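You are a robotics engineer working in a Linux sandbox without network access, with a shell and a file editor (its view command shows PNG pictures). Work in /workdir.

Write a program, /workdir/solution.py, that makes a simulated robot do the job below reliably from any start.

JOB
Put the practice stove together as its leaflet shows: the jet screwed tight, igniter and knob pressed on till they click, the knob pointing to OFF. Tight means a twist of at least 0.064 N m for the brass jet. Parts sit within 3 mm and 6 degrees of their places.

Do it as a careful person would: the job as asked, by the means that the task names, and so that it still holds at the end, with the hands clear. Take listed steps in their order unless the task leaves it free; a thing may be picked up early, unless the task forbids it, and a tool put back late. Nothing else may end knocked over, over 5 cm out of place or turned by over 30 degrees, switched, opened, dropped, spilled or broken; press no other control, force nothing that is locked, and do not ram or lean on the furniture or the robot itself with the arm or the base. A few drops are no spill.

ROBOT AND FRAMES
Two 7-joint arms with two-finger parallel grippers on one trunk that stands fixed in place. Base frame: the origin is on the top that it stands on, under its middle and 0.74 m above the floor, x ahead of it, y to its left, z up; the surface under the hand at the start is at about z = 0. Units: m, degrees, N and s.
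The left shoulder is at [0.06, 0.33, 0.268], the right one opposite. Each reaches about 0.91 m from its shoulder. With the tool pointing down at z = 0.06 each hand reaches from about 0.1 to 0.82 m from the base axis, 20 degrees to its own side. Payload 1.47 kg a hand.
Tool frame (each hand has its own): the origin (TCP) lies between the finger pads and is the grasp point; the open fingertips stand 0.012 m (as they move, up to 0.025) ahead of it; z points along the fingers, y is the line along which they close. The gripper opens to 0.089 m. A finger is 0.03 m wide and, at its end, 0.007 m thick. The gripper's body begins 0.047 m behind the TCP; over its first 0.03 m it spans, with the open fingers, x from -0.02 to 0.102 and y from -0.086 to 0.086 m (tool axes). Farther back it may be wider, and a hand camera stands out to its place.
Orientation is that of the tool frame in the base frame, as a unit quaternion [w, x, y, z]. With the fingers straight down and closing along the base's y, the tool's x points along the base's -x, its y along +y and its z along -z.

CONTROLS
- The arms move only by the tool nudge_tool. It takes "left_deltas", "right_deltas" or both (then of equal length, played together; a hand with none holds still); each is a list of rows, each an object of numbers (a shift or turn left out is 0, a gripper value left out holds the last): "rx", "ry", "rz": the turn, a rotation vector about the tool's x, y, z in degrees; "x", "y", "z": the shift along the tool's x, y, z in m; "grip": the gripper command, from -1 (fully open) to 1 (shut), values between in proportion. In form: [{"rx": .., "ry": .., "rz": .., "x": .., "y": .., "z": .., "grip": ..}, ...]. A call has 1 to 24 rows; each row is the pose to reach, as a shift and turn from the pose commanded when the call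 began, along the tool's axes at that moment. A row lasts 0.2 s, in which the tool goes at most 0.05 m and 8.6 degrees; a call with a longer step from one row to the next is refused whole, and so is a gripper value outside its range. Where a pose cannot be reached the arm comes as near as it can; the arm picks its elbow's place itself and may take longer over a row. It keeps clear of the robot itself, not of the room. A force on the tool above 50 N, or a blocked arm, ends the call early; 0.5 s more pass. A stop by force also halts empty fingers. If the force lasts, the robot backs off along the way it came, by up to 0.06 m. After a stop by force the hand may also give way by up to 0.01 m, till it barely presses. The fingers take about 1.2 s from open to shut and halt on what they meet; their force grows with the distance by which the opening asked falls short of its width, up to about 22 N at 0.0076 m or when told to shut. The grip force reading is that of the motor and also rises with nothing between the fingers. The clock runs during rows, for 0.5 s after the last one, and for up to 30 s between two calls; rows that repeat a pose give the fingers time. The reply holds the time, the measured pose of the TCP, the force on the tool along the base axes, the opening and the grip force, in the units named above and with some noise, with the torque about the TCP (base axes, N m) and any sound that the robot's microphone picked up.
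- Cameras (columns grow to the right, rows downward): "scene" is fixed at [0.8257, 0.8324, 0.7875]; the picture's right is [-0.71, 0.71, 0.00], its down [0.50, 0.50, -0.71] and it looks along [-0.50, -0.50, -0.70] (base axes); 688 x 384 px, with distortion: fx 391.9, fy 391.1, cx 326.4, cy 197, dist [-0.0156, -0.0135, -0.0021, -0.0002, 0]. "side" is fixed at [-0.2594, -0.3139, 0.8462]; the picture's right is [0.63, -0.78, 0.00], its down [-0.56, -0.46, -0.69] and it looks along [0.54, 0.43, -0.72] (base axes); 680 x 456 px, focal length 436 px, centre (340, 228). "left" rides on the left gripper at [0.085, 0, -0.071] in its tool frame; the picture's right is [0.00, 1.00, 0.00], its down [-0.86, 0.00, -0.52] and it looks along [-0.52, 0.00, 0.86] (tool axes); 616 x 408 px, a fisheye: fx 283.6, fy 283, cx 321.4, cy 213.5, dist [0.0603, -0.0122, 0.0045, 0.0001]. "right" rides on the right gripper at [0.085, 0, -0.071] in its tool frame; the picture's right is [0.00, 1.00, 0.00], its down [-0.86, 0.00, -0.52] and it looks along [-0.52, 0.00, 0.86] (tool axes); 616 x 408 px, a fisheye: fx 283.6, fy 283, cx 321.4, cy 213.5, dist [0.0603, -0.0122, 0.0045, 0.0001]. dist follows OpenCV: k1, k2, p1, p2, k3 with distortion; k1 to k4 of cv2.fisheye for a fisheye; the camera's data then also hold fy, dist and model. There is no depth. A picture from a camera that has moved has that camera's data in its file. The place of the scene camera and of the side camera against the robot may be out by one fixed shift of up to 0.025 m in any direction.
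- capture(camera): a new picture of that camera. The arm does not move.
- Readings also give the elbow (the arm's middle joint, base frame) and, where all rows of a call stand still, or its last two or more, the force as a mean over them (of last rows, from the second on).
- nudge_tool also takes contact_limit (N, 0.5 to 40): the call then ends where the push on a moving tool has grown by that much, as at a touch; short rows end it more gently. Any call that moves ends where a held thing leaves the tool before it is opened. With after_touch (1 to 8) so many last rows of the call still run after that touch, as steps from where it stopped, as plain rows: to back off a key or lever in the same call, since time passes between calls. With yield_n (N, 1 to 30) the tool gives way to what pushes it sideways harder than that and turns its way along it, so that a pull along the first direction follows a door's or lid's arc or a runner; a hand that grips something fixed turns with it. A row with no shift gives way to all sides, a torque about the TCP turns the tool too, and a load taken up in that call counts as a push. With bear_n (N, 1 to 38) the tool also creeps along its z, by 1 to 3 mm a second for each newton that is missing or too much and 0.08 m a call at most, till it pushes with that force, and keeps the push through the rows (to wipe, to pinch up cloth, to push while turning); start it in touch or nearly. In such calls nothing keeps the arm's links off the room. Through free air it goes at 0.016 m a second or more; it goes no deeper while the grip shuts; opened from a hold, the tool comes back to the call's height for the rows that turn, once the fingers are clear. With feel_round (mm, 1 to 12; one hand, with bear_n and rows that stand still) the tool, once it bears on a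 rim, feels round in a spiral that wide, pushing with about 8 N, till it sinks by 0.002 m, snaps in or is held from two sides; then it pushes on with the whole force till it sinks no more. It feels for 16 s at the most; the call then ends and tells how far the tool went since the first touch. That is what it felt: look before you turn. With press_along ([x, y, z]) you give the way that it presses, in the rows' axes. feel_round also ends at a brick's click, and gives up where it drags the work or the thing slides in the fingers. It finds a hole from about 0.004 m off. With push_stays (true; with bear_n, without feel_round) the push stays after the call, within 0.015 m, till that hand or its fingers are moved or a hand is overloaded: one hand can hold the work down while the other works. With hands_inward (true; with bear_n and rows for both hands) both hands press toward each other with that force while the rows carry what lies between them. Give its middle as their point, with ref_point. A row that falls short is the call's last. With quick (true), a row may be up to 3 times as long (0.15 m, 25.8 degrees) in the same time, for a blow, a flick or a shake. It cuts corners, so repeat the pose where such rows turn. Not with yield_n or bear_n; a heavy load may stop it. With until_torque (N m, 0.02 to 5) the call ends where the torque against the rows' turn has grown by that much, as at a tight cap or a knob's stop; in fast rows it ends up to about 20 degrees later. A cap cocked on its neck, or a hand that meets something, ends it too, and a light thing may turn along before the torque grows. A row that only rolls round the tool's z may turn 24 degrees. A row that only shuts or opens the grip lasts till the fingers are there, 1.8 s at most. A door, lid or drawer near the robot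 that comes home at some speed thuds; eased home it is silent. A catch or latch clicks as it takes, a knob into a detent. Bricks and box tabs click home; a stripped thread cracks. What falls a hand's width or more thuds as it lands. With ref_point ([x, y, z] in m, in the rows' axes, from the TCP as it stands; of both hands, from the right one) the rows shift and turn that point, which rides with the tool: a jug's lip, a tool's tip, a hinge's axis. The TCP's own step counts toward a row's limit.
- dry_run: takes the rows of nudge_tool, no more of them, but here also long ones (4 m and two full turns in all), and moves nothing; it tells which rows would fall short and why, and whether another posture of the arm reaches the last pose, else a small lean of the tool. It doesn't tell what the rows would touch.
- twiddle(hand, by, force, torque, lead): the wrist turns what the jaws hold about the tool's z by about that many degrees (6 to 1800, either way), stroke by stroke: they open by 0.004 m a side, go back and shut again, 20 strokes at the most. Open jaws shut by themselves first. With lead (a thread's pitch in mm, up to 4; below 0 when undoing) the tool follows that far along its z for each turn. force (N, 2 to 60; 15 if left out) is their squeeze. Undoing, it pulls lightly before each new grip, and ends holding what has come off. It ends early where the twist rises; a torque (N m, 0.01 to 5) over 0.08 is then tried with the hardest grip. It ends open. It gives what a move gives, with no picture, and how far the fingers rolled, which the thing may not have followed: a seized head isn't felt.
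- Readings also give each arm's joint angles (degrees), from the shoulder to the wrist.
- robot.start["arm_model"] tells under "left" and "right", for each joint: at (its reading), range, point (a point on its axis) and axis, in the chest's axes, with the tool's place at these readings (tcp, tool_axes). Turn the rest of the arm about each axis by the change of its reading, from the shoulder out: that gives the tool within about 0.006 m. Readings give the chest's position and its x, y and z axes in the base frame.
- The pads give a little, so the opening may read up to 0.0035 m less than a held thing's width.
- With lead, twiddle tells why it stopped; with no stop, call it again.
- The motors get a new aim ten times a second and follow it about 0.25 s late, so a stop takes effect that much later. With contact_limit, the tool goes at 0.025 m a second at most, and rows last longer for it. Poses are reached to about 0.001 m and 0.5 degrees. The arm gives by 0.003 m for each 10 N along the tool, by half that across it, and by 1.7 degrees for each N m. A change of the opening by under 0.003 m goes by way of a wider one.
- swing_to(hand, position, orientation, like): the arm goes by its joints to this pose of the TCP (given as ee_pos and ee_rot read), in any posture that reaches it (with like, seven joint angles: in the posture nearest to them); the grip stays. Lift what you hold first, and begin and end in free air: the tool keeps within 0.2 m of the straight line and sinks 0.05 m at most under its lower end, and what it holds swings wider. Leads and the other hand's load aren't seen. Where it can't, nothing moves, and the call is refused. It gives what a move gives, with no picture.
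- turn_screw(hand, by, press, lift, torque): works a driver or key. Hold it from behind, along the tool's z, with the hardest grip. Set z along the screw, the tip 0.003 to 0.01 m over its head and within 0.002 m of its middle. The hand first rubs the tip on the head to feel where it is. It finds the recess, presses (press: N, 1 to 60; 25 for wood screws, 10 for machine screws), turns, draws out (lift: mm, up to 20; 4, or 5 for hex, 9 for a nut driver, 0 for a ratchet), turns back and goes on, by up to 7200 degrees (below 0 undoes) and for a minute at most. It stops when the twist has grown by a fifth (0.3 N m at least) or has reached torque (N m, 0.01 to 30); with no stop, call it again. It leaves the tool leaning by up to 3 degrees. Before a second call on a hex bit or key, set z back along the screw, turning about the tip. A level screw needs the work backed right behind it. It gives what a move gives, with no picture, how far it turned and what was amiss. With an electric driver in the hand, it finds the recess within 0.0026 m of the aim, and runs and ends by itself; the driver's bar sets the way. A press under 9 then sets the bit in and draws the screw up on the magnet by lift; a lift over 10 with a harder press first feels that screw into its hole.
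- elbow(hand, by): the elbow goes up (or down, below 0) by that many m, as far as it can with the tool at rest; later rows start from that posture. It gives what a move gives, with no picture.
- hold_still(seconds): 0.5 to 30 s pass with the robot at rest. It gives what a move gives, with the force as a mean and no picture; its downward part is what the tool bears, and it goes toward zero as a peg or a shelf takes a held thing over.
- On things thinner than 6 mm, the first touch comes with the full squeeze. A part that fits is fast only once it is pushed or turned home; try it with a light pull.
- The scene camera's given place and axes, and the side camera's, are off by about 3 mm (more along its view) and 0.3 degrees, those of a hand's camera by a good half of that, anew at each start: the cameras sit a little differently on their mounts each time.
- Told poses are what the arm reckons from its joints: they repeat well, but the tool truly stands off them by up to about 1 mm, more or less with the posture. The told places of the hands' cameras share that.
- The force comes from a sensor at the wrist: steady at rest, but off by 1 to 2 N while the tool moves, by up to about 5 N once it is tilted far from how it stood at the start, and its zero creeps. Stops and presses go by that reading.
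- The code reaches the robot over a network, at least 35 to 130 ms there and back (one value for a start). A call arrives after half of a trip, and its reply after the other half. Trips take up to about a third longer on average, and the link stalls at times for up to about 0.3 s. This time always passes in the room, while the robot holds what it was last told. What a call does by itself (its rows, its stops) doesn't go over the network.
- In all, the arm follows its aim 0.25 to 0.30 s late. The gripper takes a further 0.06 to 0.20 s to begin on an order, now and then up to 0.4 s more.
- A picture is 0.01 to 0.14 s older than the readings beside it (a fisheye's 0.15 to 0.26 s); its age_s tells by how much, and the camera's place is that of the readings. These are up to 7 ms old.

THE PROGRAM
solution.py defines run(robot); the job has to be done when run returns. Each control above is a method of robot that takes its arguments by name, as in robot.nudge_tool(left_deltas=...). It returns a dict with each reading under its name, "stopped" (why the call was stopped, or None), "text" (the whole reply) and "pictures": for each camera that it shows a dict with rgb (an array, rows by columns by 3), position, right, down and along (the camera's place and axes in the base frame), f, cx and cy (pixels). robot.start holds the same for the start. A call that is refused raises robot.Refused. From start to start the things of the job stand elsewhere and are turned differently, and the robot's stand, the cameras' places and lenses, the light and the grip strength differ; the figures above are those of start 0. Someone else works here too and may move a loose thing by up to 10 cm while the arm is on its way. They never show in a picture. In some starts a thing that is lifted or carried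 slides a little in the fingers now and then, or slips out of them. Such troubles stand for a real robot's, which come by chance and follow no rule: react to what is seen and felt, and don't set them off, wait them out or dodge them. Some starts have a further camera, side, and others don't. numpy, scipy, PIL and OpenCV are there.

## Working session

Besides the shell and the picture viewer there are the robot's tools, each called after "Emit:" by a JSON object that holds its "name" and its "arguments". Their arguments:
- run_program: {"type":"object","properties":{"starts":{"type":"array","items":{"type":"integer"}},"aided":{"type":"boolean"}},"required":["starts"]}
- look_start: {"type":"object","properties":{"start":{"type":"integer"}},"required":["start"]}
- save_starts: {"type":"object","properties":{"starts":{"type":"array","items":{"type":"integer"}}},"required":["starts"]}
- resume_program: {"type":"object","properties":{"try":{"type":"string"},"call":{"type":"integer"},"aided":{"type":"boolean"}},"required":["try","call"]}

Start 0 reads:
clock: 0.0
left_ee_pos: [0.3646, 0.2854, 0.3146]
left_ee_rot: [0.0, 0.0, 1.0, 0.0]
left_force: [0.0, 0.0, 0.0]
left_torque: [0.0, 0.0, 0.0]
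left_opening: 0.0889
left_gripper_force: 0.0
left_joint angles: [37.2, -36.8, -21.1, 132.7, -12.5, 82.3, -158.3]
left_elbow: [-0.0371, 0.427, 0.532]
right_ee_pos: [0.3877, -0.0555, 0.3081]
right_ee_rot: [0.0, 0.001, 1.0, 0.001]
right_force: [0.0, 0.0, 0.0]
right_torque: [0.0, 0.0, 0.0]
right_opening: 0.0889
right_gripper_force: 0.1
right_joint angles: [35.8, -10.1, 3.8, 114.6, 0.7, 75.5, -140.6]
right_elbow: [0.0579, -0.3269, 0.5661]
chest position: [0.0, -0.0, 0.268]
chest axes: [[1.0, -0.0002, 0.0], [0.0002, 1.0, 0.0], [0.0, 0.0, 1.0]]
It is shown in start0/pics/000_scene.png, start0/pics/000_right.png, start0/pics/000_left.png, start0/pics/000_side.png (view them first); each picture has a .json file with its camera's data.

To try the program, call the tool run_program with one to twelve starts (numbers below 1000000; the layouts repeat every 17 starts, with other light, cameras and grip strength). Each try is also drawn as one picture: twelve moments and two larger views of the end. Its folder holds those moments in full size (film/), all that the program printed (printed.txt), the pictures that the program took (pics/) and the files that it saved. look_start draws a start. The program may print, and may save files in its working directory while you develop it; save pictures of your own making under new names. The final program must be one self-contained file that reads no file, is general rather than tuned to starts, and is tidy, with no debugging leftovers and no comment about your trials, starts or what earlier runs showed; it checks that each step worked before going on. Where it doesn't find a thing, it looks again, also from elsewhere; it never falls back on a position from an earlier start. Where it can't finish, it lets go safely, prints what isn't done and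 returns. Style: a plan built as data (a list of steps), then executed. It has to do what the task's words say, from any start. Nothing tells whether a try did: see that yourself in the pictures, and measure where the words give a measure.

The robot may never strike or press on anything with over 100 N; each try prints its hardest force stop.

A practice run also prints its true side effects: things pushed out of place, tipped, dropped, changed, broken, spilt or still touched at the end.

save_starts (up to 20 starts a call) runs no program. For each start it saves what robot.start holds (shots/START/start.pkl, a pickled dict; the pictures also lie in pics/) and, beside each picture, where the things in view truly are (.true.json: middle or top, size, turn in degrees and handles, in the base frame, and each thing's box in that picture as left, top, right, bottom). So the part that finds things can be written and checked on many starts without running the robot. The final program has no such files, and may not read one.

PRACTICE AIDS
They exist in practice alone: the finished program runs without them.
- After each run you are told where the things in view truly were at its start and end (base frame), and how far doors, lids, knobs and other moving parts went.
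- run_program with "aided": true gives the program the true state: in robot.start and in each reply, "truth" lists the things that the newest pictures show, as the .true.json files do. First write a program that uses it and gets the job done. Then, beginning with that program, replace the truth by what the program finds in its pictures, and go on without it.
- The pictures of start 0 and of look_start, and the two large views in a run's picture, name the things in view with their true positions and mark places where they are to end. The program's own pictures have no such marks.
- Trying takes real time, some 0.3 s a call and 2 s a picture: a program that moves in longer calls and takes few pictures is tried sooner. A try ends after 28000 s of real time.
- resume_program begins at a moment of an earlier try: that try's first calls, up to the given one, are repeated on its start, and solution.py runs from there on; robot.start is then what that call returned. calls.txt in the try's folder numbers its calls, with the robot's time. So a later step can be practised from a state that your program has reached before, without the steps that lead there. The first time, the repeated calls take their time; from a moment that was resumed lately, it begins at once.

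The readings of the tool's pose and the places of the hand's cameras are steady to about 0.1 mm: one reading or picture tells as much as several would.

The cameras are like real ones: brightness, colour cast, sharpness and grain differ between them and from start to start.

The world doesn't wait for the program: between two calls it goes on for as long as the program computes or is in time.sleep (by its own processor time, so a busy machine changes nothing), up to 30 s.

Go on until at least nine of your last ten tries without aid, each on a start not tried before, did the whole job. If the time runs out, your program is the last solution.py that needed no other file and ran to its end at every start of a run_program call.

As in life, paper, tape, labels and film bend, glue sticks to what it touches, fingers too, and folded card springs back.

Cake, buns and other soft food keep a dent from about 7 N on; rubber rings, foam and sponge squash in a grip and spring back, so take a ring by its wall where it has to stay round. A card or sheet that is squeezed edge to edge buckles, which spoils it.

```bash
cd /workdir; ls -laR . | head -50; for f in start0/pics/*.json; do echo $f; cat $f; echo; done; nproc; free -g; python3 -c "import cv2, scipy, numpy; print(cv2.__version__, scipy.__version__, numpy.__version__)"; pip list 2>/dev/null
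```

```text
.:
total 16
drwxr-xr-x  4 agent agent 4096 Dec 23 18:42 .
drwxr-xr-x 22 root  root  4096 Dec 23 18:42 ..
drwxr-xr-x  2 agent agent 4096 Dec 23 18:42 pics
drwxr-xr-x  3 agent agent 4096 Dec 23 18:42 start0

./pics:
total 8
drwxr-xr-x 2 agent agent 4096 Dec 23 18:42 .
drwxr-xr-x 4 agent agent 4096 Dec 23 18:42 ..

./start0:
total 12
drwxr-xr-x 3 agent agent 4096 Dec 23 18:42 .
drwxr-xr-x 4 agent agent 4096 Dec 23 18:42 ..
drwxr-xr-x 2 agent agent 4096 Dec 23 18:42 pics

./start0/pics:
total 1616
drwxr-xr-x 2 agent agent   4096 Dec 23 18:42 .
drwxr-xr-x 3 agent agent   4096 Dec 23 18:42 ..
-rw-r--r-- 1 agent agent    273 Jan  1  1970 000_left.json
-rw-r--r-- 1 agent agent 386282 Jan  1  1970 000_left.png
-rw-r--r-- 1 agent agent    273 Jan  1  1970 000_right.json
-rw-r--r-- 1 agent agent 359111 Jan  1  1970 000_right.png
-rw-r--r-- 1 agent agent    279 Jan  1  1970 000_scene.json
-rw-r--r-- 1 agent agent 421890 Jan  1  1970 000_scene.png
-rw-r--r-- 1 agent agent    199 Jan  1  1970 000_side.json
-rw-r--r-- 1 agent agent 452957 Jan  1  1970 000_side.png
start0/pics/000_left.json
{"position": [0.2801, 0.2858, 0.3847], "right": [0.0014, 1.0, -0.0005], "down": [0.8556, -0.0009, 0.5177], "along": [0.5177, -0.0012, -0.8556], "f": 283.6, "cx": 321.4, "cy": 213.5, "fy": 283.0, "dist": [0.0603, -0.0122, 0.0045, 0.0001], "model": "fisheye", "age_s": 0.194}
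start0/pics/000_right.json
{"position": [0.3033, -0.0552, 0.3801], "right": [0.0017, 1.0, 0.0006], "down": [0.8554, -0.0018, 0.5179], "along": [0.5179, -0.0004, -0.8555], "f": 283.6, "cx": 321.4, "cy": 213.5, "fy": 283.0, "dist": [0.0603, -0.0122, 0.0045, 0.0001], "model": "fisheye", "age_s": 0.222}
start0/pics/000_scene.json
{"position": [0.8257, 0.8324, 0.7875], "right": [-0.7091, 0.7051, 0.0], "down": [0.4955, 0.4983, -0.7115], "along": [-0.5017, -0.5045, -0.7027], "f": 391.9, "cx": 326.4, "cy": 197.0, "fy": 391.1, "dist": [-0.0156, -0.0135, -0.0021, -0.0002, 0], "model": "radial", "age_s": 0.103}
start0/pics/000_side.json
{"position": [-0.2594, -0.3139, 0.8462], "right": [0.6288, -0.7776, 0.0], "down": [-0.563, -0.4553, -0.6897], "along": [0.5363, 0.4337, -0.7241], "f": 436.5, "cx": 340.0, "cy": 228.0, "age_s": 0.091}
2
               total        used        free      shared  buff/cache   available
Mem:               3           0           3           0           0           3
Swap:              0           0           0
4.12.0 1.16.1 2.3.5
```

View /workdir/start0/pics/000_scene.png

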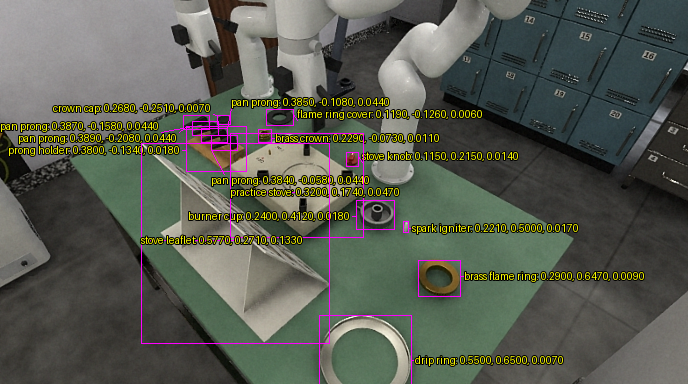

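View /workdir/start0/pics/000_right.png

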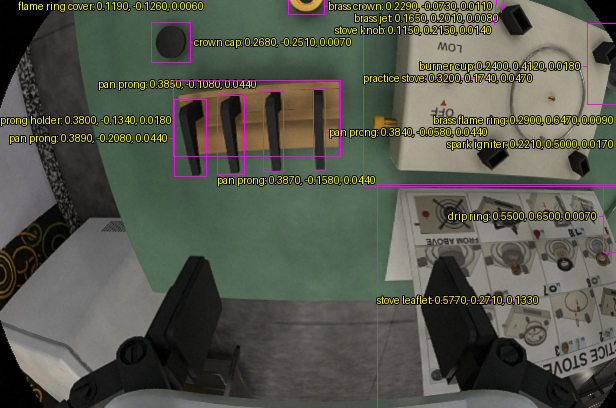

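View /workdir/start0/pics/000_left.png

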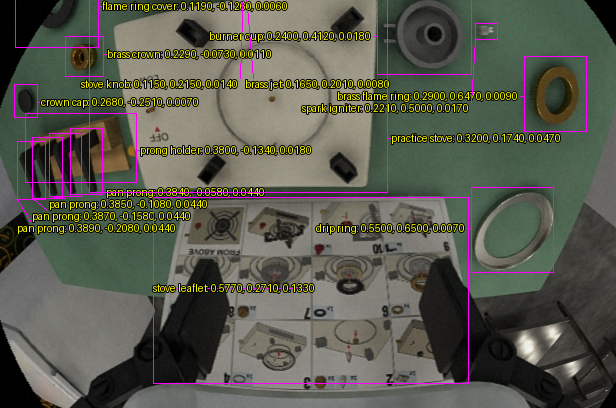

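View /workdir/start0/pics/000_side.png

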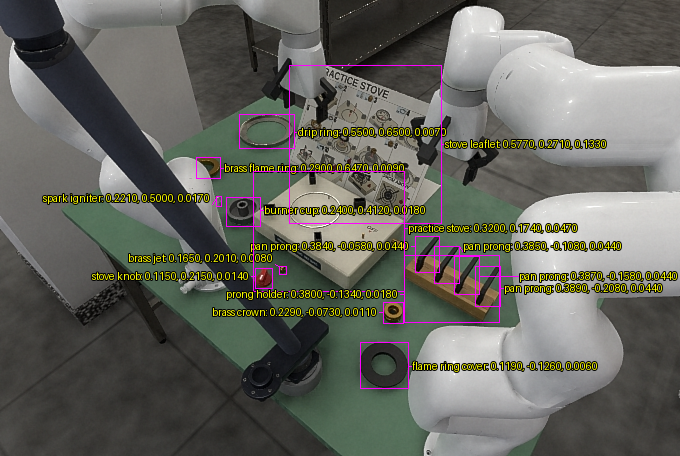

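Emit:
{"name": "save_starts", "arguments": {"starts": [0,1,2,3,4,5,6,7,8,9,10,11,12,13,14,15,16]}}

```text
shots/0: start.pkl, pics/000_scene.true.json, pics/000_right.true.json, pics/000_left.true.json, pics/000_side.true.json
shots/1: start.pkl, pics/000_scene.true.json, pics/000_right.true.json, pics/000_left.true.json, pics/000_side.true.json
shots/2: start.pkl, pics/000_scene.true.json, pics/000_right.true.json, pics/000_left.true.json, pics/000_side.true.json
shots/3: start.pkl, pics/000_scene.true.json, pics/000_right.true.json, pics/000_left.true.json, pics/000_side.true.json
shots/4: start.pkl, pics/000_scene.true.json, pics/000_right.true.json, pics/000_left.true.json, pics/000_side.true.json
shots/5: start.pkl, pics/000_scene.true.json, pics/000_right.true.json, pics/000_left.true.json, pics/000_side.true.json
shots/6: start.pkl, pics/000_scene.true.json, pics/000_right.true.json, pics/000_left.true.json, pics/000_side.true.json
shots/7: start.pkl, pics/000_scene.true.json, pics/000_right.true.json, pics/000_left.true.json, pics/000_side.true.json
shots/8: start.pkl, pics/000_scene.true.json, pics/000_right.true.json, pics/000_left.true.json, pics/000_side.true.json
shots/9: start.pkl, pics/000_scene.true.json, pics/000_right.true.json, pics/000_left.true.json, pics/000_side.true.json
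shots/10: start.pkl, pics/000_scene.true.json, pics/000_right.true.json, pics/000_left.true.json, pics/000_side.true.json
shots/11: start.pkl, pics/000_scene.true.json, pics/000_right.true.json, pics/000_left.true.json, pics/000_side.true.json
shots/12: start.pkl, pics/000_scene.true.json, pics/000_right.true.json, pics/000_left.true.json, pics/000_side.true.json
shots/13: start.pkl, pics/000_scene.true.json, pics/000_right.true.json, pics/000_left.true.json, pics/000_side.true.json
shots/14: start.pkl, pics/000_scene.true.json, pics/000_right.true.json, pics/000_left.true.json, pics/000_side.true.json
shots/15: start.pkl, pics/000_scene.true.json, pics/000_right.true.json, pics/000_left.true.json, pics/000_side.true.json
shots/16: start.pkl, pics/000_scene.true.json, pics/000_right.true.json, pics/000_left.true.json, pics/000_side.true.json
```

```bash
cd /workdir; ls shots/0 shots/0/pics; cat shots/0/pics/000_side.true.json; python3 -c "
import pickle
d=pickle.load(open('shots/0/start.pkl','rb'))
for k,v in d.items():
    if k=='pictures':
        for c,p in v.items(): print(c,{a:(b if a!='rgb' else b.shape) for a,b in p.items()})
    else: print(k,':',v)
"
```

```text
shots/0:
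pics
start.pkl

shots/0/pics:
000_left.json
000_left.png
000_left.true.json
000_right.json
000_right.png
000_right.true.json
000_scene.json
000_scene.png
000_scene.true.json
000_side.json
000_side.png
000_side.true.json
{"time_s": 0.0, "things": [{"name": "drip ring", "centre": [0.55, 0.65, 0.007], "size": [0.178, 0.178, 0.014], "yaw": -21.0, "tilt": 0, "foot_top_z": [0.0, 0.014], "box": [239, 114, 294, 148]}, {"name": "burner cup", "centre": [0.24, 0.412, 0.018], "size": [0.088, 0.102, 0.036], "yaw": -177.0, "tilt": 0, "foot_top_z": [0.0, 0.036], "box": [226, 197, 260, 226]}, {"name": "brass flame ring", "centre": [0.29, 0.647, 0.009], "size": [0.092, 0.092, 0.018], "yaw": 143.0, "tilt": 0, "foot_top_z": [0.0, 0.018], "box": [196, 157, 220, 178]}, {"name": "flame ring cover", "centre": [0.119, -0.126, 0.006], "size": [0.096, 0.096, 0.011], "yaw": -128.0, "tilt": 0, "foot_top_z": [0.0, 0.011], "box": [360, 342, 408, 388]}, {"name": "brass crown", "centre": [0.229, -0.073, 0.011], "size": [0.04, 0.04, 0.022], "yaw": -16.0, "tilt": 0, "foot_top_z": [0.0, 0.022], "box": [383, 302, 403, 323]}, {"name": "crown cap", "centre": [0.268, -0.251, 0.007], "size": [0.043, 0.043, 0.013], "yaw": 71.0, "tilt": 0, "foot_top_z": [0.0, 0.013]}, {"name": "pan prong", "centre": [0.384, -0.058, 0.044], "size": [0.083, 0.01, 0.074], "yaw": -178.0, "tilt": 1, "foot_top_z": [0.006, 0.082], "box": [415, 236, 439, 272]}, {"name": "pan prong", "centre": [0.385, -0.108, 0.044], "size": [0.083, 0.01, 0.074], "yaw": -178.0, "tilt": 1, "foot_top_z": [0.006, 0.082], "box": [434, 246, 459, 283]}, {"name": "pan prong", "centre": [0.387, -0.158, 0.044], "size": [0.083, 0.01, 0.074], "yaw": -178.0, "tilt": 1, "foot_top_z": [0.006, 0.082], "box": [454, 256, 479, 294]}, {"name": "pan prong", "centre": [0.389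, -0.208, 0.044], "size": [0.083, 0.01, 0.074], "yaw": -178.0, "tilt": 1, "foot_top_z": [0.006, 0.082], "box": [475, 266, 500, 306]}, {"name": "brass jet", "centre": [0.165, 0.201, 0.008], "size": [0.014, 0.016, 0.016], "yaw": -98.0, "tilt": 0, "foot_top_z": [0.0, 0.016], "box": [279, 266, 286, 274]}, {"name": "spark igniter", "centre": [0.221, 0.5, 0.017], "size": [0.013, 0.013, 0.034], "yaw": 177.0, "tilt": 0, "foot_top_z": [0.0, 0.034], "box": [216, 196, 221, 206]}, {"name": "stove knob", "centre": [0.115, 0.215, 0.014], "size": [0.038, 0.036, 0.027], "yaw": 119.0, "tilt": 0, "foot_top_z": [0.0, 0.027], "box": [255, 268, 272, 288]}, {"name": "practice stove", "centre": [0.32, 0.174, 0.047], "size": [0.335, 0.224, 0.094], "yaw": -90.0, "tilt": 0, "foot_top_z": [0.0, 0.094], "box": [253, 171, 404, 291]}, {"name": "prong holder", "centre": [0.38, -0.134, 0.018], "size": [0.2, 0.09, 0.036], "yaw": -88.0, "tilt": 0, "foot_top_z": [0.0, 0.036], "box": [404, 255, 499, 322]}, {"name": "stove leaflet", "centre": [0.577, 0.271, 0.133], "size": [0.42, 0.193, 0.265], "yaw": -89.0, "tilt": 0, "foot_top_z": [0.0, 0.265], "box": [289, 65, 441, 223]}]}stopped : None
text : clock: 0.0
left_ee_pos: [0.3646, 0.2854, 0.3146]
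left_ee_rot: [0.0, 0.0, 1.0, 0.0]
left_force: [0.0, 0.0, 0.0]
left_torque: [0.0, 0.0, 0.0]
left_opening: 0.0889
left_gripper_force: 0.0
left_joint angles: [37.2, -36.8, -21.1, 132.7, -12.5, 82.3, -158.3]
left_elbow: [-0.0371, 0.427, 0.532]
right_ee_pos: [0.3877, -0.0555, 0.3081]
right_ee_rot: [0.0, 0.001, 1.0, 0.001]
right_force: [0.0, 0.0, 0.0]
right_torque: [0.0, 0.0, 0.0]
right_opening: 0.0889
right_gripper_force: 0.1
right_joint angles: [35.8, -10.1, 3.8, 114.6, 0.7, 75.5, -140.6]
right_elbow: [0.0579, -0.3269, 0.5661]
chest position: [0.0, -0.0, 0.268]
chest axes: [[1.0, -0.0002, 0.0], [0.0002, 1.0, 0.0], [0.0, 0.0, 1.0]]
clock : 0.0
left_ee_pos : [0.3646, 0.2854, 0.3146]
left_ee_rot : [0.0, 0.0, 1.0, 0.0]
left_force : [0.0, 0.0, 0.0]
left_torque : [0.0, 0.0, 0.0]
left_opening : 0.0889
left_gripper_force : 0.0
left_joint angles : [37.2, -36.8, -21.1, 132.7, -12.5, 82.3, -158.3]
left_elbow : [-0.0371, 0.427, 0.532]
right_ee_pos : [0.3877, -0.0555, 0.3081]
right_ee_rot : [0.0, 0.001, 1.0, 0.001]
right_force : [0.0, 0.0, 0.0]
right_torque : [0.0, 0.0, 0.0]
right_opening : 0.0889
right_gripper_force : 0.1
right_joint angles : [35.8, -10.1, 3.8, 114.6, 0.7, 75.5, -140.6]
right_elbow : [0.0579, -0.3269, 0.5661]
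chest position : [0.0, -0.0, 0.268]
chest axes : [[1.0, -0.0002, 0.0], [0.0002, 1.0, 0.0], [0.0, 0.0, 1.0]]
scene {'position': array([0.8257, 0.8324, 0.7875]), 'right': array([-0.7091,  0.7051,  0.    ]), 'down': array([ 0.4955,  0.4983, -0.7115]), 'along': array([-0.5017, -0.5045, -0.7027]), 'f': 391.9, 'cx': 326.4, 'cy': 197.0, 'fy': 391.1, 'dist': array([-0.0156, -0.0135, -0.0021, -0.0002,  0.    ]), 'model': 'radial', 'age_s': 0.103, 'rgb': (384, 688, 3)}
right {'position': array([ 0.3033, -0.0552,  0.3801]), 'right': array([1.7e-03, 1.0e+00, 6.0e-04]), 'down': array([ 0.8554, -0.0018,  0.5179]), 'along': array([ 5.179e-01, -4.000e-04, -8.555e-01]), 'f': 283.6, 'cx': 321.4, 'cy': 213.5, 'fy': 283.0, 'dist': array([ 0.0603, -0.0122,  0.0045,  0.0001]), 'model': 'fisheye', 'age_s': 0.222, 'rgb': (408, 616, 3)}
left {'position': array([0.2801, 0.2858, 0.3847]), 'right': array([ 1.4e-03,  1.0e+00, -5.0e-04]), 'down': array([ 0.8556, -0.0009,  0.5177]), 'along': array([ 0.5177, -0.0012, -0.8556]), 'f': 283.6, 'cx': 321.4, 'cy': 213.5, 'fy': 283.0, 'dist': array([ 0.0603, -0.0122,  0.0045,  0.0001]), 'model': 'fisheye', 'age_s': 0.194, 'rgb': (408, 616, 3)}
side {'position': array([-0.2594, -0.3139,  0.8462]), 'right': array([ 0.6288, -0.7776,  0.    ]), 'down': array([-0.563 , -0.4553, -0.6897]), 'along': array([ 0.5363,  0.4337, -0.7241]), 'f': 436.5, 'cx': 340.0, 'cy': 228.0, 'age_s': 0.091, 'rgb': (456, 680, 3)}
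arm_model : {'left': {'at': [37.23, -36.76, -21.1, 132.73, -12.55, 82.32, -158.28], 'range': [[-175.0, 175.0], [-116.0, 118.0], [-175.0, 175.0], [-3.0, 181.0], [-175.0, 175.0], [-95.0, 178.0], [-175.0, 175.0]], 'point': [[0.06, 0.33, 0.0], [0.06, 0.33, 0.0], [-0.0796, 0.4361, 0.2348], [-0.0369, 0.4274, 0.2641], [0.2939, 0.3135, 0.2934], [0.2939, 0.3135, 0.2934], [0.3646, 0.2854, 0.1964]], 'axis': [[0.0, 0.0, -1.0], [0.605, 0.7962, 0.0], [0.4765, -0.3621, -0.8011], [0.3347, 0.9173, -0.2155], [-0.9205, 0.3672, 0.1334], [0.3705, 0.9288, -0.0002], [-0.0001, 0.0002, 1.0]], 'slides': [False, False, False, False, False, False, False], 'tcp': [0.3646, 0.2853, 0.0466], 'tool_axes': [[-1.0, 0.0005, -0.0001], [0.0005, 1.0, -0.0002], [0.0001, -0.0002, -1.0]]}, 'right': {'at': [35.75, -10.12, 3.83, 114.59, 0.73, 75.46, -140.61], 'range': [[-175.0, 175.0], [-116.0, 118.0], [-175.0, 175.0], [-3.0, 181.0], [-175.0, 175.0], [-95.0, 178.0], [-175.0, 175.0]], 'point': [[0.06, -0.33, 0.0], [0.06, -0.33, 0.0], [0.0182, -0.3601, 0.2885], [0.058, -0.3271, 0.2977], [0.3288, -0.1038, 0.287], [0.3288, -0.1038, 0.287], [0.3876, -0.0555, 0.1901]], 'axis': [[0.0, 0.0, 1.0], [-0.5843, 0.8115, 0.0], [-0.1426, -0.1027, 0.9844], [-0.6364, 0.7713, -0.0117], [0.7487, 0.6139, -0.2503], [-0.634, 0.7734, 0.0005], [0.0003, 0.001, -1.0]], 'slides': [False, False, False, False, False, False, False], 'tcp': [0.3877, -0.0554, 0.0403], 'tool_axes': [[-1.0, 0.0008, -0.0003], [0.0008, 1.0, 0.001], [0.0003, 0.001, -1.0]]}}
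```

```bash
cd /workdir; mkdir -p v; python3 -c "
import cv2,numpy as np
ims=[cv2.imread(f'shots/{i}/pics/000_side.png') for i in range(17)]
print([i.shape for i in ims])
for k in range(3):
    s=ims[6*k:6*k+6]
    s=[cv2.resize(i,(680,456)) for i in s]
    while len(s)<6: s.append(np.zeros_like(s[0]))
    cv2.imwrite(f'v/side{k}.png',np.vstack([np.hstack(s[:3]),np.hstack(s[3:])]))
"; which gcc g++ cc; python3 --version; python3 -c "import mujoco" ; python3 -c "import torch"; python3 -c "import sklearn"; python3 -c "import matplotlib"; python3 -c "import numba"
```

```text
[(456, 680, 3), (456, 680, 3), (456, 680, 3), (456, 680, 3), (456, 680, 3), (456, 680, 3), (456, 680, 3), (456, 680, 3), (456, 680, 3), (456, 680, 3), (456, 680, 3), (456, 680, 3), (456, 680, 3), (456, 680, 3), (456, 680, 3), (456, 680, 3), (456, 680, 3)]
Python 3.13.15which: no gcc in (/usr/local/sbin:/usr/local/bin:/usr/sbin:/usr/bin:/sbin:/bin)
which: no g++ in (/usr/local/sbin:/usr/local/bin:/usr/sbin:/usr/bin:/sbin:/bin)
which: no cc in (/usr/local/sbin:/usr/local/bin:/usr/sbin:/usr/bin:/sbin:/bin)
Traceback (most recent call last):
  File "<string>", line 1, in <module>
    import torch
ModuleNotFoundError: No module named 'torch'
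Traceback (most recent call last):
  File "<string>", line 1, in <module>
    import sklearn
ModuleNotFoundError: No module named 'sklearn'
Traceback (most recent call last):
  File "<string>", line 1, in <module>
    import matplotlib
ModuleNotFoundError: No module named 'matplotlib'
Traceback (most recent call last):
  File "<string>", line 1, in <module>
    import numba
ModuleNotFoundError: No module named 'numba'
```

View /workdir/v/side0.png

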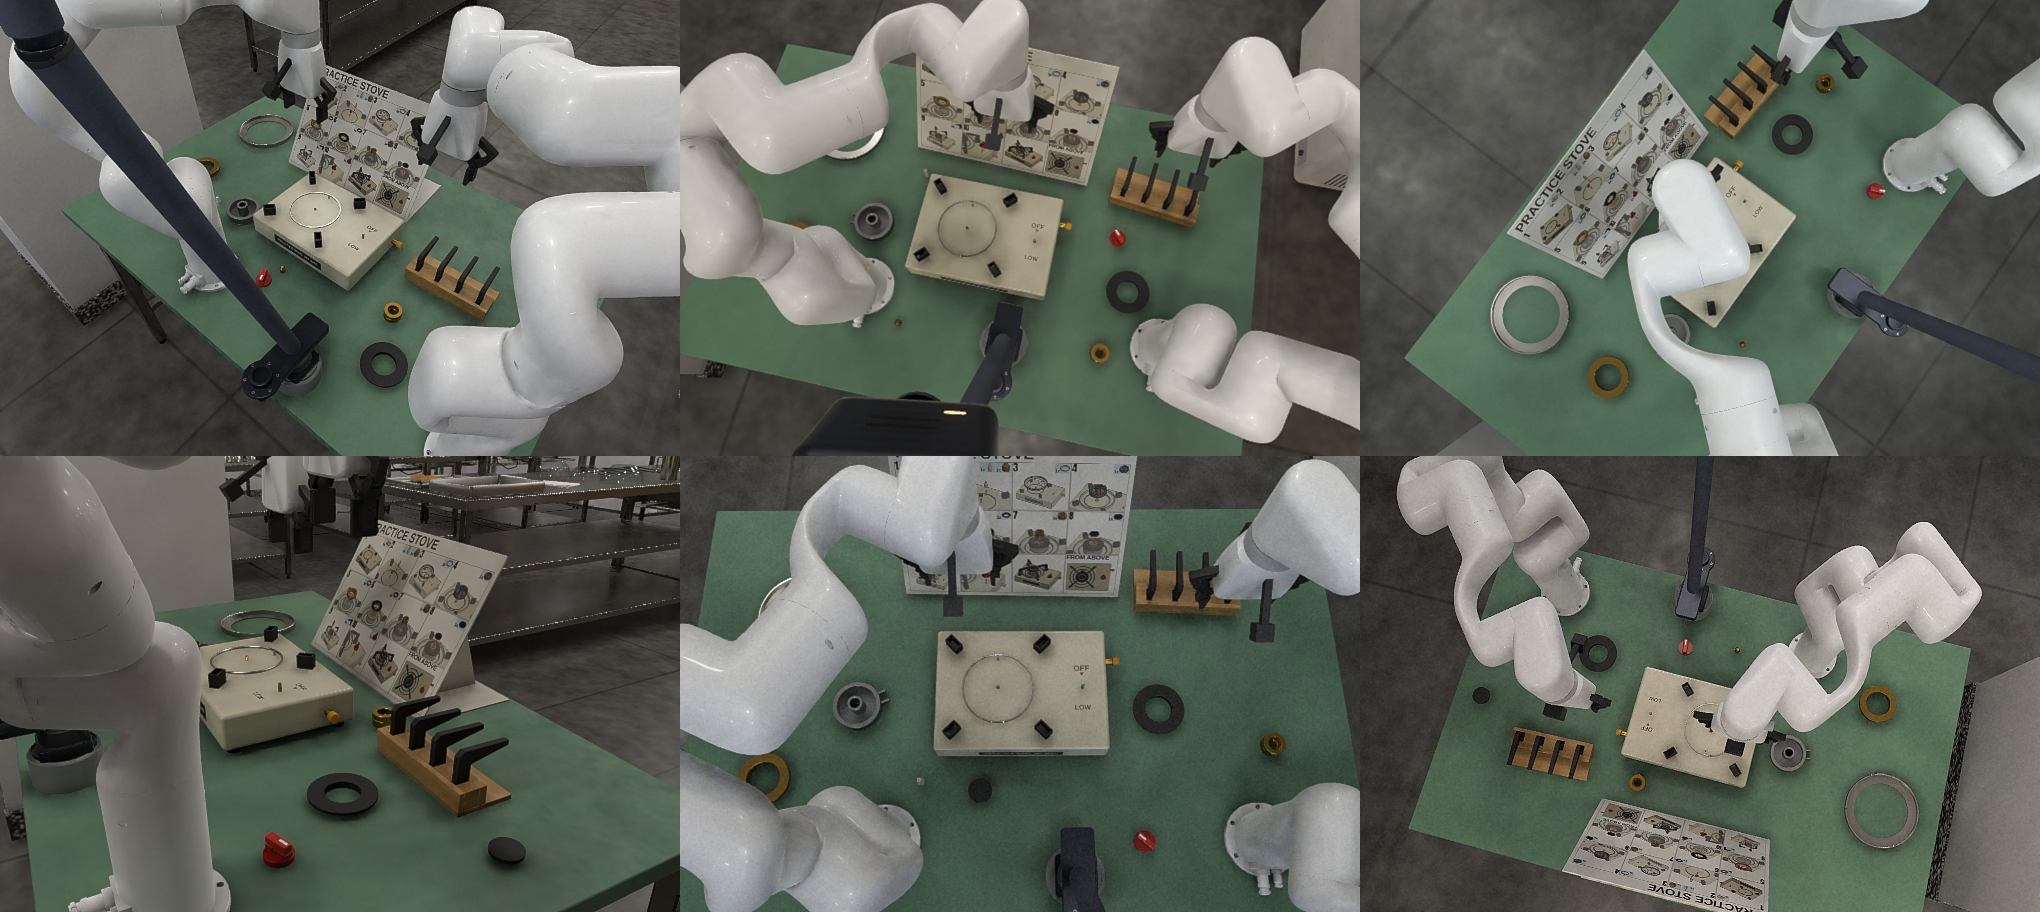

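```bash
cd /workdir; python3 -c "
import json,glob,pickle
T={}
for s in range(17):
    th={}
    for c in ['scene','side','left','right']:
        for t in json.load(open(f'shots/{s}/pics/000_{c}.true.json'))['things']:
            th.setdefault((t['name'],tuple(t['centre'])),t)
    T[s]=th
names=sorted({k[0] for s in T for k in T[s]})
for n in names:
    if n=='pan prong': continue
    print(n, {tuple(t['size']) for s in T for k,t in T[s].items() if k[0]==n})
    print('   ',' | '.join(f'{s}:'+','.join(f'{t[\"centre\"][0]:.2f} {t[\"centre\"][1]:.2f} {t[\"yaw\"]:.0f}' for k,t in T[s].items() if k[0]==n) for s in T))
for s in range(17):
    d=pickle.load(open(f'shots/{s}/start.pkl','rb'))
    print(s,d['left_ee_pos'],d['right_ee_pos'],d['chest position'],[(c,p['rgb'].shape[:2],round(p['f']),p.get('model')) for c,p in d['pictures'].items() if c in('scene','left')],d['pictures']['scene']['position'], [t['yaw'] for k,t in T[s].items() if k[0]=='pan prong'])
"
```

```text
brass crown {(0.04, 0.04, 0.022)}
    0:0.23 -0.07 -16 | 1:0.02 -0.20 80 | 2:0.33 -0.37 158 | 3:0.48 -0.08 -76 | 4:0.23 -0.37 102 | 5:0.48 -0.01 33 | 6:0.10 -0.15 90 | 7:0.38 -0.42 25 | 8:0.32 -0.44 151 | 9:0.38 -0.17 -141 | 10:0.56 -0.51 -1 | 11:0.46 -0.30 -64 | 12:0.13 -0.14 38 | 13:0.12 -0.08 -72 | 14:0.50 -0.12 -116 | 15:0.09 -0.20 30 | 16:0.23 -0.27 -163
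brass flame ring {(0.092, 0.092, 0.018)}
    0:0.29 0.65 143 | 1:0.12 0.52 -132 | 2:0.33 0.47 -159 | 3:0.16 0.53 155 | 4:0.17 0.55 101 | 5:0.14 0.52 98 | 6:0.18 0.49 176 | 7:0.21 0.45 153 | 8:0.23 0.48 163 | 9:0.17 0.48 2 | 10:0.23 0.45 -126 | 11:0.34 0.48 82 | 12:0.33 0.41 5 | 13:0.28 0.50 92 | 14:0.17 0.47 -118 | 15:0.17 0.49 -98 | 16:0.21 0.44 59
brass jet {(0.014, 0.016, 0.016)}
    0:0.17 0.20 -98 | 1:-0.00 0.24 53 | 2:0.13 0.24 -179 | 3:0.48 0.12 38 | 4:0.14 0.41 -172 | 5:0.10 0.14 -58 | 6:0.47 0.14 39 | 7:0.46 0.12 83 | 8:0.12 -0.01 95 | 9:0.13 0.20 -57 | 10:0.35 0.33 -153 | 11:0.13 0.15 -3 | 12:0.20 0.20 65 | 13:0.23 0.41 130 | 14:0.46 0.14 146 | 15:0.48 0.26 74 | 16:0.17 -0.10 15
burner cup {(0.088, 0.102, 0.036)}
    0:0.24 0.41 -177 | 1:0.21 0.36 1 | 2:0.28 0.32 13 | 3:0.29 0.36 -28 | 4:0.31 0.39 -156 | 5:0.32 0.33 13 | 6:0.27 0.33 4 | 7:0.36 0.24 96 | 8:0.26 0.28 -9 | 9:0.28 0.36 -14 | 10:0.26 0.23 -127 | 11:0.06 0.50 107 | 12:0.31 0.27 171 | 13:0.33 0.34 13 | 14:0.29 0.28 -45 | 15:0.29 0.31 3 | 16:0.24 0.25 18
crown cap {(0.043, 0.043, 0.013)}
    0:0.27 -0.25 71 | 1:0.14 -0.41 91 | 2:0.38 -0.47 112 | 3:0.43 -0.43 -51 | 4:0.15 0.16 -163 | 5:0.38 -0.45 -20 | 6:0.19 -0.22 148 | 7:0.23 -0.26 -8 | 8:0.20 -0.33 107 | 9:0.30 -0.28 114 | 10:0.15 -0.04 114 | 11:0.14 -0.14 148 | 12:0.19 -0.25 173 | 13:0.23 -0.35 -176 | 14:0.19 -0.29 90 | 15:0.33 -0.30 -78 | 16:0.08 -0.14 -147
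drip ring {(0.178, 0.178, 0.014)}
    0:0.55 0.65 -21 | 1:0.43 0.49 -44 | 2:0.56 0.47 176 | 3:0.48 0.49 105 | 4:0.49 0.51 97 | 5:0.40 0.58 -101 | 6:0.45 0.49 -162 | 7:0.56 0.41 -58 | 8:0.46 0.40 -73 | 9:0.46 0.52 -164 | 10:0.54 0.41 154 | 11:0.58 0.61 92 | 12:0.57 0.38 96 | 13:0.53 0.46 -14 | 14:0.58 0.38 -74 | 15:0.45 0.53 -74 | 16:0.46 0.41 79
flame ring cover {(0.096, 0.096, 0.011)}
    0:0.12 -0.13 -128 | 1:0.17 -0.24 -89 | 2:0.32 -0.22 -121 | 3:0.32 -0.24 -1 | 4:0.30 -0.17 93 | 5:0.20 -0.20 -86 | 6:0.35 -0.22 119 | 7:0.01 -0.19 -99 | 8:0.31 -0.23 -74 | 9:0.08 -0.13 0 | 10:0.35 -0.41 -147 | 11:0.25 -0.07 13 | 12:0.36 -0.28 -74 | 13:0.35 -0.19 -85 | 14:0.34 -0.28 62 | 15:0.30 -0.17 -90 | 16:0.31 -0.41 88
practice stove {(0.335, 0.224, 0.094)}
    0:0.32 0.17 -90 | 1:0.22 0.07 -90 | 2:0.32 0.07 -90 | 3:0.32 0.07 -90 | 4:0.32 0.07 -90 | 5:0.32 0.07 -90 | 6:0.32 0.07 -90 | 7:0.32 -0.03 -90 | 8:0.27 0.02 -90 | 9:0.32 0.07 -90 | 10:0.32 -0.03 -90 | 11:0.32 0.17 -90 | 12:0.32 -0.03 -90 | 13:0.32 0.07 -90 | 14:0.32 -0.03 -90 | 15:0.32 0.07 -90 | 16:0.32 -0.03 -90
prong holder {(0.2, 0.09, 0.036)}
    0:0.38 -0.13 -88 | 1:0.41 -0.27 -97 | 2:0.47 -0.23 -93 | 3:0.47 -0.24 -90 | 4:0.54 -0.24 -93 | 5:0.47 -0.24 -88 | 6:0.49 -0.23 -85 | 7:0.49 -0.34 -88 | 8:0.49 -0.30 -60 | 9:0.51 -0.25 -94 | 10:0.51 -0.36 -90 | 11:0.51 -0.14 -102 | 12:0.56 -0.34 -68 | 13:0.49 -0.25 -88 | 14:0.52 -0.33 -86 | 15:0.50 -0.25 -100 | 16:0.50 -0.33 -99
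spark igniter {(0.013, 0.013, 0.034)}
    0:0.22 0.50 177 | 1:0.35 0.27 172 | 2:0.14 0.40 167 | 3:0.44 0.34 157 | 4:0.16 0.27 -160 | 5:0.22 0.32 129 | 6:0.34 0.33 177 | 7:0.20 0.28 -135 | 8:0.12 0.10 69 | 9:0.31 0.27 143 | 10:0.43 0.18 46 | 11:0.41 0.37 -141 | 12:0.50 0.13 61 | 13:0.15 0.39 -140 | 14:0.48 -0.06 -67 | 15:0.16 -0.01 18 | 16:0.10 0.01 -71
stove knob {(0.038, 0.036, 0.027)}
    0:0.12 0.21 119 | 1:0.29 -0.20 -49 | 2:0.09 -0.23 113 | 3:0.19 -0.31 -161 | 4:0.06 -0.13 -40 | 5:0.12 0.01 99 | 6:0.18 -0.14 178 | 7:0.26 -0.35 -134 | 8:0.10 -0.20 56 | 9:0.17 -0.18 9 | 10:0.41 -0.26 -175 | 11:0.11 0.04 70 | 12:0.27 -0.41 73 | 13:0.07 -0.16 71 | 14:0.14 0.03 -141 | 15:0.18 -0.15 6 | 16:0.30 -0.29 -171
stove leaflet {(0.42, 0.193, 0.265)}
    0:0.58 0.27 -89 | 1:0.50 0.09 -92 | 2:0.58 0.10 -89 | 3:0.63 0.10 -90 | 4:0.63 0.10 -91 | 5:0.64 0.13 -89 | 6:0.63 0.10 -90 | 7:0.63 0.00 -89 | 8:0.55 0.05 -90 | 9:0.61 0.11 -86 | 10:0.60 -0.02 -83 | 11:0.59 0.23 -90 | 12:0.64 0.03 -90 | 13:0.62 0.10 -92 | 14:0.64 0.02 -90 | 15:0.63 0.10 -90 | 16:0.62 0.00 -88
0 [0.3646, 0.2854, 0.3146] [0.3877, -0.0555, 0.3081] [0.0, -0.0, 0.268] [('scene', (384, 688), 392, 'radial'), ('left', (408, 616), 284, 'fisheye')] [0.8257 0.8324 0.7875] [-178.0, -178.0, -178.0, -178.0]
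1 [0.3846, 0.0736, 0.2834] [0.3811, -0.2623, 0.2899] [-0.0001, 0.0001, 0.2679] [('scene', (384, 688), 532, 'radial'), ('left', (408, 616), 284, 'fisheye')] [1.4976 0.2218 1.3821] [173.0, 173.0, 173.0, 173.0]
2 [0.3805, 0.0908, 0.3246] [0.3958, -0.2396, 0.3253] [-0.0001, 0.0001, 0.2679] [('scene', (384, 688), 299, 'radial'), ('left', (408, 616), 284, 'fisheye')] [-0.0849 -0.0015  0.7663] [177.0, 177.0, 177.0, 177.0]
3 [0.3851, 0.0705, 0.2872] [0.324, -0.2203, 0.3663] [-0.0001, -0.0001, 0.268] [('scene', (384, 688), 532, 'radial'), ('left', (408, 616), 284, 'fisheye')] [1.125  0.1362 0.8343] [180.0, 180.0, 180.0, 180.0]
4 [0.4267, 0.1783, 0.298] [0.3996, -0.2337, 0.2716] [-0.0, -0.0, 0.2681] [('scene', (384, 688), 470, 'radial'), ('left', (408, 616), 284, 'fisheye')] [1.0092 0.3919 0.836 ] [177.0, 177.0, 177.0, 177.0]
5 [0.346, 0.1837, 0.3672] [0.3651, -0.1417, 0.3598] [0.0001, 0.0, 0.2681] [('scene', (384, 688), 326, 'radial'), ('left', (408, 616), 284, 'fisheye')] [-0.0869  0.0146  0.766 ] [-178.0, -178.0, -178.0, -178.0]
6 [0.4324, 0.1655, 0.2797] [0.3537, -0.1683, 0.3469] [0.0, -0.0001, 0.2682] [('scene', (384, 688), 532, 'radial'), ('left', (408, 616), 284, 'fisheye')] [ 0.9404 -0.7945  0.8428] [-175.0, -175.0, -175.0, -175.0]
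7 [0.3191, 0.027, 0.3813] [0.3439, -0.3804, 0.354] [0.0, 0.0001, 0.268] [('scene', (384, 688), 375, 'radial'), ('left', (408, 616), 284, 'fisheye')] [0.9444 0.4421 0.7765] [-178.0, -178.0, -178.0, -178.0]
8 [0.3185, 0.0364, 0.3809] [0.4465, -0.3298, 0.2764] [0.0, -0.0001, 0.268] [('scene', (384, 688), 448, 'radial'), ('left', (408, 616), 284, 'fisheye')] [0.7552 0.4856 0.9326] [-150.0, -150.0, -150.0, -150.0]
9 [0.3647, 0.1429, 0.3715] [0.4105, -0.2134, 0.2855] [0.0, -0.0001, 0.2679] [('scene', (384, 688), 293, 'radial'), ('left', (408, 616), 284, 'fisheye')] [-0.0909  0.018   0.7634] [176.0, 176.0, 176.0, 176.0]
10 [0.462, 0.0258, 0.3279] [0.4215, -0.4435, 0.3679] [-0.0002, 0.0002, 0.2679] [('scene', (384, 688), 433, 'radial'), ('left', (408, 616), 284, 'fisheye')] [0.9952 0.4174 0.885 ] [180.0, 180.0, 180.0, 180.0]
11 [0.3856, 0.2553, 0.3231] [0.378, -0.1023, 0.3225] [-0.0, 0.0, 0.2681] [('scene', (384, 688), 492, 'radial'), ('left', (408, 616), 284, 'fisheye')] [0.8937 0.0495 1.0076] [168.0, 168.0, 168.0, 168.0]
12 [0.4619, 0.0175, 0.2785] [0.385, -0.3612, 0.2862] [-0.0, 0.0, 0.268] [('scene', (384, 688), 435, 'radial'), ('left', (408, 616), 284, 'fisheye')] [0.8889 0.6599 0.6929] [-158.0, -158.0, -158.0, -158.0]
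13 [0.3702, 0.128, 0.3066] [0.3256, -0.2183, 0.3617] [0.0, 0.0001, 0.2681] [('scene', (384, 688), 315, 'radial'), ('left', (408, 616), 284, 'fisheye')] [-0.087   0.004   0.7648] [-178.0, -178.0, -178.0, -178.0]
14 [0.3183, 0.0403, 0.3812] [0.4458, -0.3684, 0.2929] [-0.0001, 0.0, 0.268] [('scene', (384, 688), 309, 'radial'), ('left', (408, 616), 284, 'fisheye')] [-0.0817  0.0106  0.7698] [-176.0, -176.0, -176.0, -176.0]
15 [0.3789, 0.1006, 0.3428] [0.4217, -0.1903, 0.2997] [-0.0001, -0.0001, 0.268] [('scene', (384, 688), 395, 'radial'), ('left', (408, 616), 284, 'fisheye')] [-0.0938 -0.3783  0.9153] [170.0, 170.0, 170.0, 170.0]
16 [0.4621, 0.0191, 0.3456] [0.4577, -0.4488, 0.2855] [-0.0001, 0.0002, 0.2681] [('scene', (384, 688), 532, 'radial'), ('left', (408, 616), 284, 'fisheye')] [-0.6245 -1.0077  1.1881] [171.0, 171.0, 171.0, 171.0]
```

```bash
cd /workdir; mkdir -p dev; cat > dev/base0.py <<'EOF'
import numpy as np, cv2, pickle, time
from scipy.spatial.transform import Rotation as Rot

def qR(q): return Rot.from_quat([q[1],q[2],q[3],q[0]]).as_matrix()
def Rq(R):
    x,y,z,w=Rot.from_matrix(R).as_quat(); return [float(w),float(x),float(y),float(z)]
def Rz(a): return Rot.from_euler('z',a,degrees=True).as_matrix()
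def Ry(a): return Rot.from_euler('y',a,degrees=True).as_matrix()
def Rx(a): return Rot.from_euler('x',a,degrees=True).as_matrix()
DOWN=np.diag([-1.,1,-1])
def down(yaw=0,pitch=0): return Rz(yaw)@DOWN@Ry(pitch)
CAMP=np.array([0.085,0,-0.071]); CAMZ=np.array([-0.518,0,0.8555])

class H:
    def __init__(s,robot,name):
        s.r=robot; s.n=name; s.last=robot.start
        s.p=np.array(robot.start[name+'_ee_pos']); s.R=qR(robot.start[name+'_ee_rot'])
    def rows(s,p,R,step=0.045,ang=8):
        d=s.R.T@(np.array(p)-s.p); rv=Rot.from_matrix(s.R.T@R).as_rotvec(degrees=True)
        n=int(max(1,np.ceil(np.linalg.norm(d)/step),np.ceil(np.linalg.norm(rv)/ang)))
        return [dict(zip(('x','y','z','rx','ry','rz'),map(float,np.r_[d,rv]*k/n))) for k in range(1,n+1)]
    def sync(s,r):
        s.last=r; s.p=np.array(r[s.n+'_ee_pos']); s.R=qR(r[s.n+'_ee_rot'])
    def go(s,p,R=None,step=0.045,grip=None,**kw):
        R=s.R if R is None else R
        while True:
            rows=s.rows(p,R,step); more=len(rows)>24; rows=rows[:24]
            if grip is not None:
                for q in rows: q['grip']=grip
            r=s.r.nudge_tool(**{s.n+'_deltas':rows},**kw); s.sync(r)
            if r['stopped'] or not more: break
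        e=np.linalg.norm(s.p-p)
        if r['stopped'] or e>0.004: print('go',s.n,np.round(p,4),'err',round(e,4),r['stopped'])
        return r
    def lookat(s,t,d,yaw=0,pitch=0):
        R=down(yaw,pitch); p=np.array(t)-d*(R@CAMZ)-R@CAMP
        return s.go(p,R)
    def cap(s,tag=None):
        r=s.r.capture(camera=s.n); pic=r['pictures'][s.n]
        if tag:
            pickle.dump(dict(pic=pic,r={k:v for k,v in r.items() if k!='pictures'}),open(tag+'.pkl','wb'))
            cv2.imwrite(tag+'.png',pic['rgb'][:,:,::-1])
        return pic
EOF
cat dev/base0.py > solution.py; cat >> solution.py <<'EOF'
def run(robot):
    L=H(robot,'left')
    print(robot.start.get('truth'))
    r=L.go([0.36,0.2,0.3])
    print(r.keys(), r['text'], r['pictures'].keys())
    # leaflet of start 4
    k=0
    for (x,z) in [(0.615,0.19),(0.585,0.125),(0.555,0.06)]:
        for y in [0.25,0.15,0.05,-0.05][::1 if k%8==0 else -1]:
            L.lookat([x,y,z],0.17,0,-12)
            L.cap(f'leaf{k:02d}'); k+=1
    r=robot.capture(camera='scene'); print(r['text'])
EOF
```

```text
(no output)
```

Emit:
{"name": "run_program", "arguments": {"starts": [4], "aided": true}}

```text
start 4: the program ran to its end; ended at 19 s after 26 calls; force stops 0; side effects: none; picture: runs/002_start4/film.png
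truly, at the start (base frame, m): drip ring middle [0.488, 0.512, 0.007], turned 97.0 degrees; burner cup middle [0.306, 0.386, 0.018], turned -156.0 degrees; brass flame ring middle [0.169, 0.551, 0.009], turned 101.0 degrees; flame ring cover middle [0.297, -0.168, 0.006], turned 93.0 degrees; brass crown middle [0.227, -0.372, 0.011], turned 102.0 degrees; crown cap middle [0.147, 0.163, 0.007], turned -163.0 degrees; pan prong middle [0.55, -0.162, 0.044], turned 177.0 degrees; pan prong middle [0.547, -0.212, 0.044], turned 177.0 degrees; pan prong middle [0.544, -0.262, 0.044], turned 177.0 degrees; pan prong middle [0.541, -0.312, 0.044], turned 177.0 degrees; brass jet middle [0.139, 0.414, 0.008], turned -172.0 degrees; spark igniter middle [0.164, 0.271, 0.017], turned -160.0 degrees; stove knob middle [0.057, -0.126, 0.014], turned -40.0 degrees; prong holder middle [0.539, -0.237, 0.018], turned -93.0 degrees; practice stove middle [0.32, 0.074, 0.047], turned -90.0 degrees; stove leaflet middle [0.63, 0.103, 0.133], turned -91.0 degrees
truly, at the end (base frame, m): drip ring middle [0.488, 0.512, 0.007], turned 97.0 degrees; burner cup middle [0.306, 0.386, 0.018], turned -156.0 degrees; brass flame ring middle [0.169, 0.551, 0.009], turned 101.0 degrees; flame ring cover middle [0.297, -0.168, 0.006], turned 93.0 degrees; brass crown middle [0.227, -0.372, 0.011], turned 102.0 degrees; crown cap middle [0.147, 0.163, 0.007], turned -163.0 degrees; pan prong middle [0.55, -0.162, 0.044], turned 177.0 degrees; pan prong middle [0.547, -0.212, 0.044], turned 177.0 degrees; pan prong middle [0.544, -0.262, 0.044], turned 177.0 degrees; pan prong middle [0.541, -0.312, 0.044], turned 177.0 degrees; brass jet middle [0.139, 0.414, 0.008], turned -172.0 degrees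; spark igniter middle [0.164, 0.271, 0.017], turned -160.0 degrees; stove knob middle [0.057, -0.126, 0.014], turned -40.0 degrees; stove leaflet middle [0.63, 0.103, 0.133], turned -91.0 degrees; prong holder middle [0.539, -0.237, 0.018], turned -93.0 degrees; practice stove middle [0.32, 0.074, 0.047], turned -90.0 degrees
 'foot_top_z': [0.006, 0.082]}, {'name': 'pan prong', 'centre': [0.547, -0.212, 0.044], 'size': [0.083, 0.01, 0.074], 'yaw': 177.0, 'tilt': 1, 'foot_top_z': [0.006, 0.082]}, {'name': 'pan prong', 'centre': [0.544, -0.262, 0.044], 'size': [0.083, 0.01, 0.074], 'yaw': 177.0, 'tilt': 1, 'foot_top_z': [0.006, 0.082]}, {'name': 'pan prong', 'centre': [0.541, -0.312, 0.044], 'size': [0.083, 0.01, 0.074], 'yaw': 177.0, 'tilt': 1, 'foot_top_z': [0.006, 0.082]}, {'name': 'brass jet', 'centre': [0.139, 0.414, 0.008], 'size': [0.014, 0.016, 0.016], 'yaw': -172.0, 'tilt': 0, 'foot_top_z': [0.0, 0.016]}, {'name': 'spark igniter', 'centre': [0.164, 0.271, 0.017], 'size': [0.013, 0.013, 0.034], 'yaw': -160.0, 'tilt': 0, 'foot_top_z': [0.0, 0.034]}, {'name': 'stove knob', 'centre': [0.057, -0.126, 0.014], 'size': [0.038, 0.036, 0.027], 'yaw': -40.0, 'tilt': 0, 'foot_top_z': [0.0, 0.027]}, {'name': 'prong holder', 'centre': [0.539, -0.237, 0.018], 'size': [0.2, 0.09, 0.036], 'yaw': -93.0, 'tilt': 0, 'foot_top_z': [0.0, 0.036]}, {'name': 'practice stove', 'centre': [0.32, 0.074, 0.047], 'size': [0.335, 0.224, 0.094], 'yaw': -90.0, 'tilt': 0, 'foot_top_z': [0.0, 0.094]}, {'name': 'stove leaflet', 'centre': [0.63, 0.103, 0.133], 'size': [0.42, 0.193, 0.265], 'yaw': -91.0, 'tilt': 0, 'foot_top_z': [0.0, 0.265]}]
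dict_keys(['stopped', 'text', 'clock', 'left_ee_pos', 'left_ee_rot', 'left_force', 'left_torque', 'left_opening', 'left_gripper_force', 'left_joint angles', 'left_elbow', 'right_ee_pos', 'right_ee_rot', 'right_force', 'right_torque', 'right_opening', 'right_gripper_force', 'right_joint angles', 'right_elbow', "left joints allow a turn about the tool's z of", 'chest position', 'chest axes', 'truth', 'pictures']) clock: 1.0
left_ee_pos: [0.3598, 0.2003, 0.2995]
left_ee_rot: [0.002, 0.001, 1.0, 0.0]
left_force: [0.1, 0.1, 0.0]
left_torque: [0.0, 0.03, -0.01]
left_opening: 0.0888
left_gripper_force: 0.1
left_joint angles: [38.5, -30.9, -11.9, 133.0, -6.3, 77.2, -150.4]
left_elbow: [-0.0159, 0.405, 0.5458]
right_ee_pos: [0.3995, -0.2337, 0.2716]
right_ee_rot: [0.0, 0.0, 1.0, 0.0]
right_force: [0.3, 0.1, 0.2]
right_torque: [-0.02, 0.04, 0.0]
right_opening: 0.0888
right_gripper_force: 0.0
right_joint angles: [76.0, -39.1, -47.1, 131.7, -28.1, 78.7, -137.9]
right_elbow: [0.0592, -0.4919, 0.518]
left joints allow a turn about the tool's z of: [100.0, -360.0]
chest position: [-0.0, -0.0, 0.2681]
chest axes: [[1.0, 0.0, 0.0], [0.0, 1.0, 0.0], [0.0, 0.0, 1.0]] dict_keys([])
taken
```

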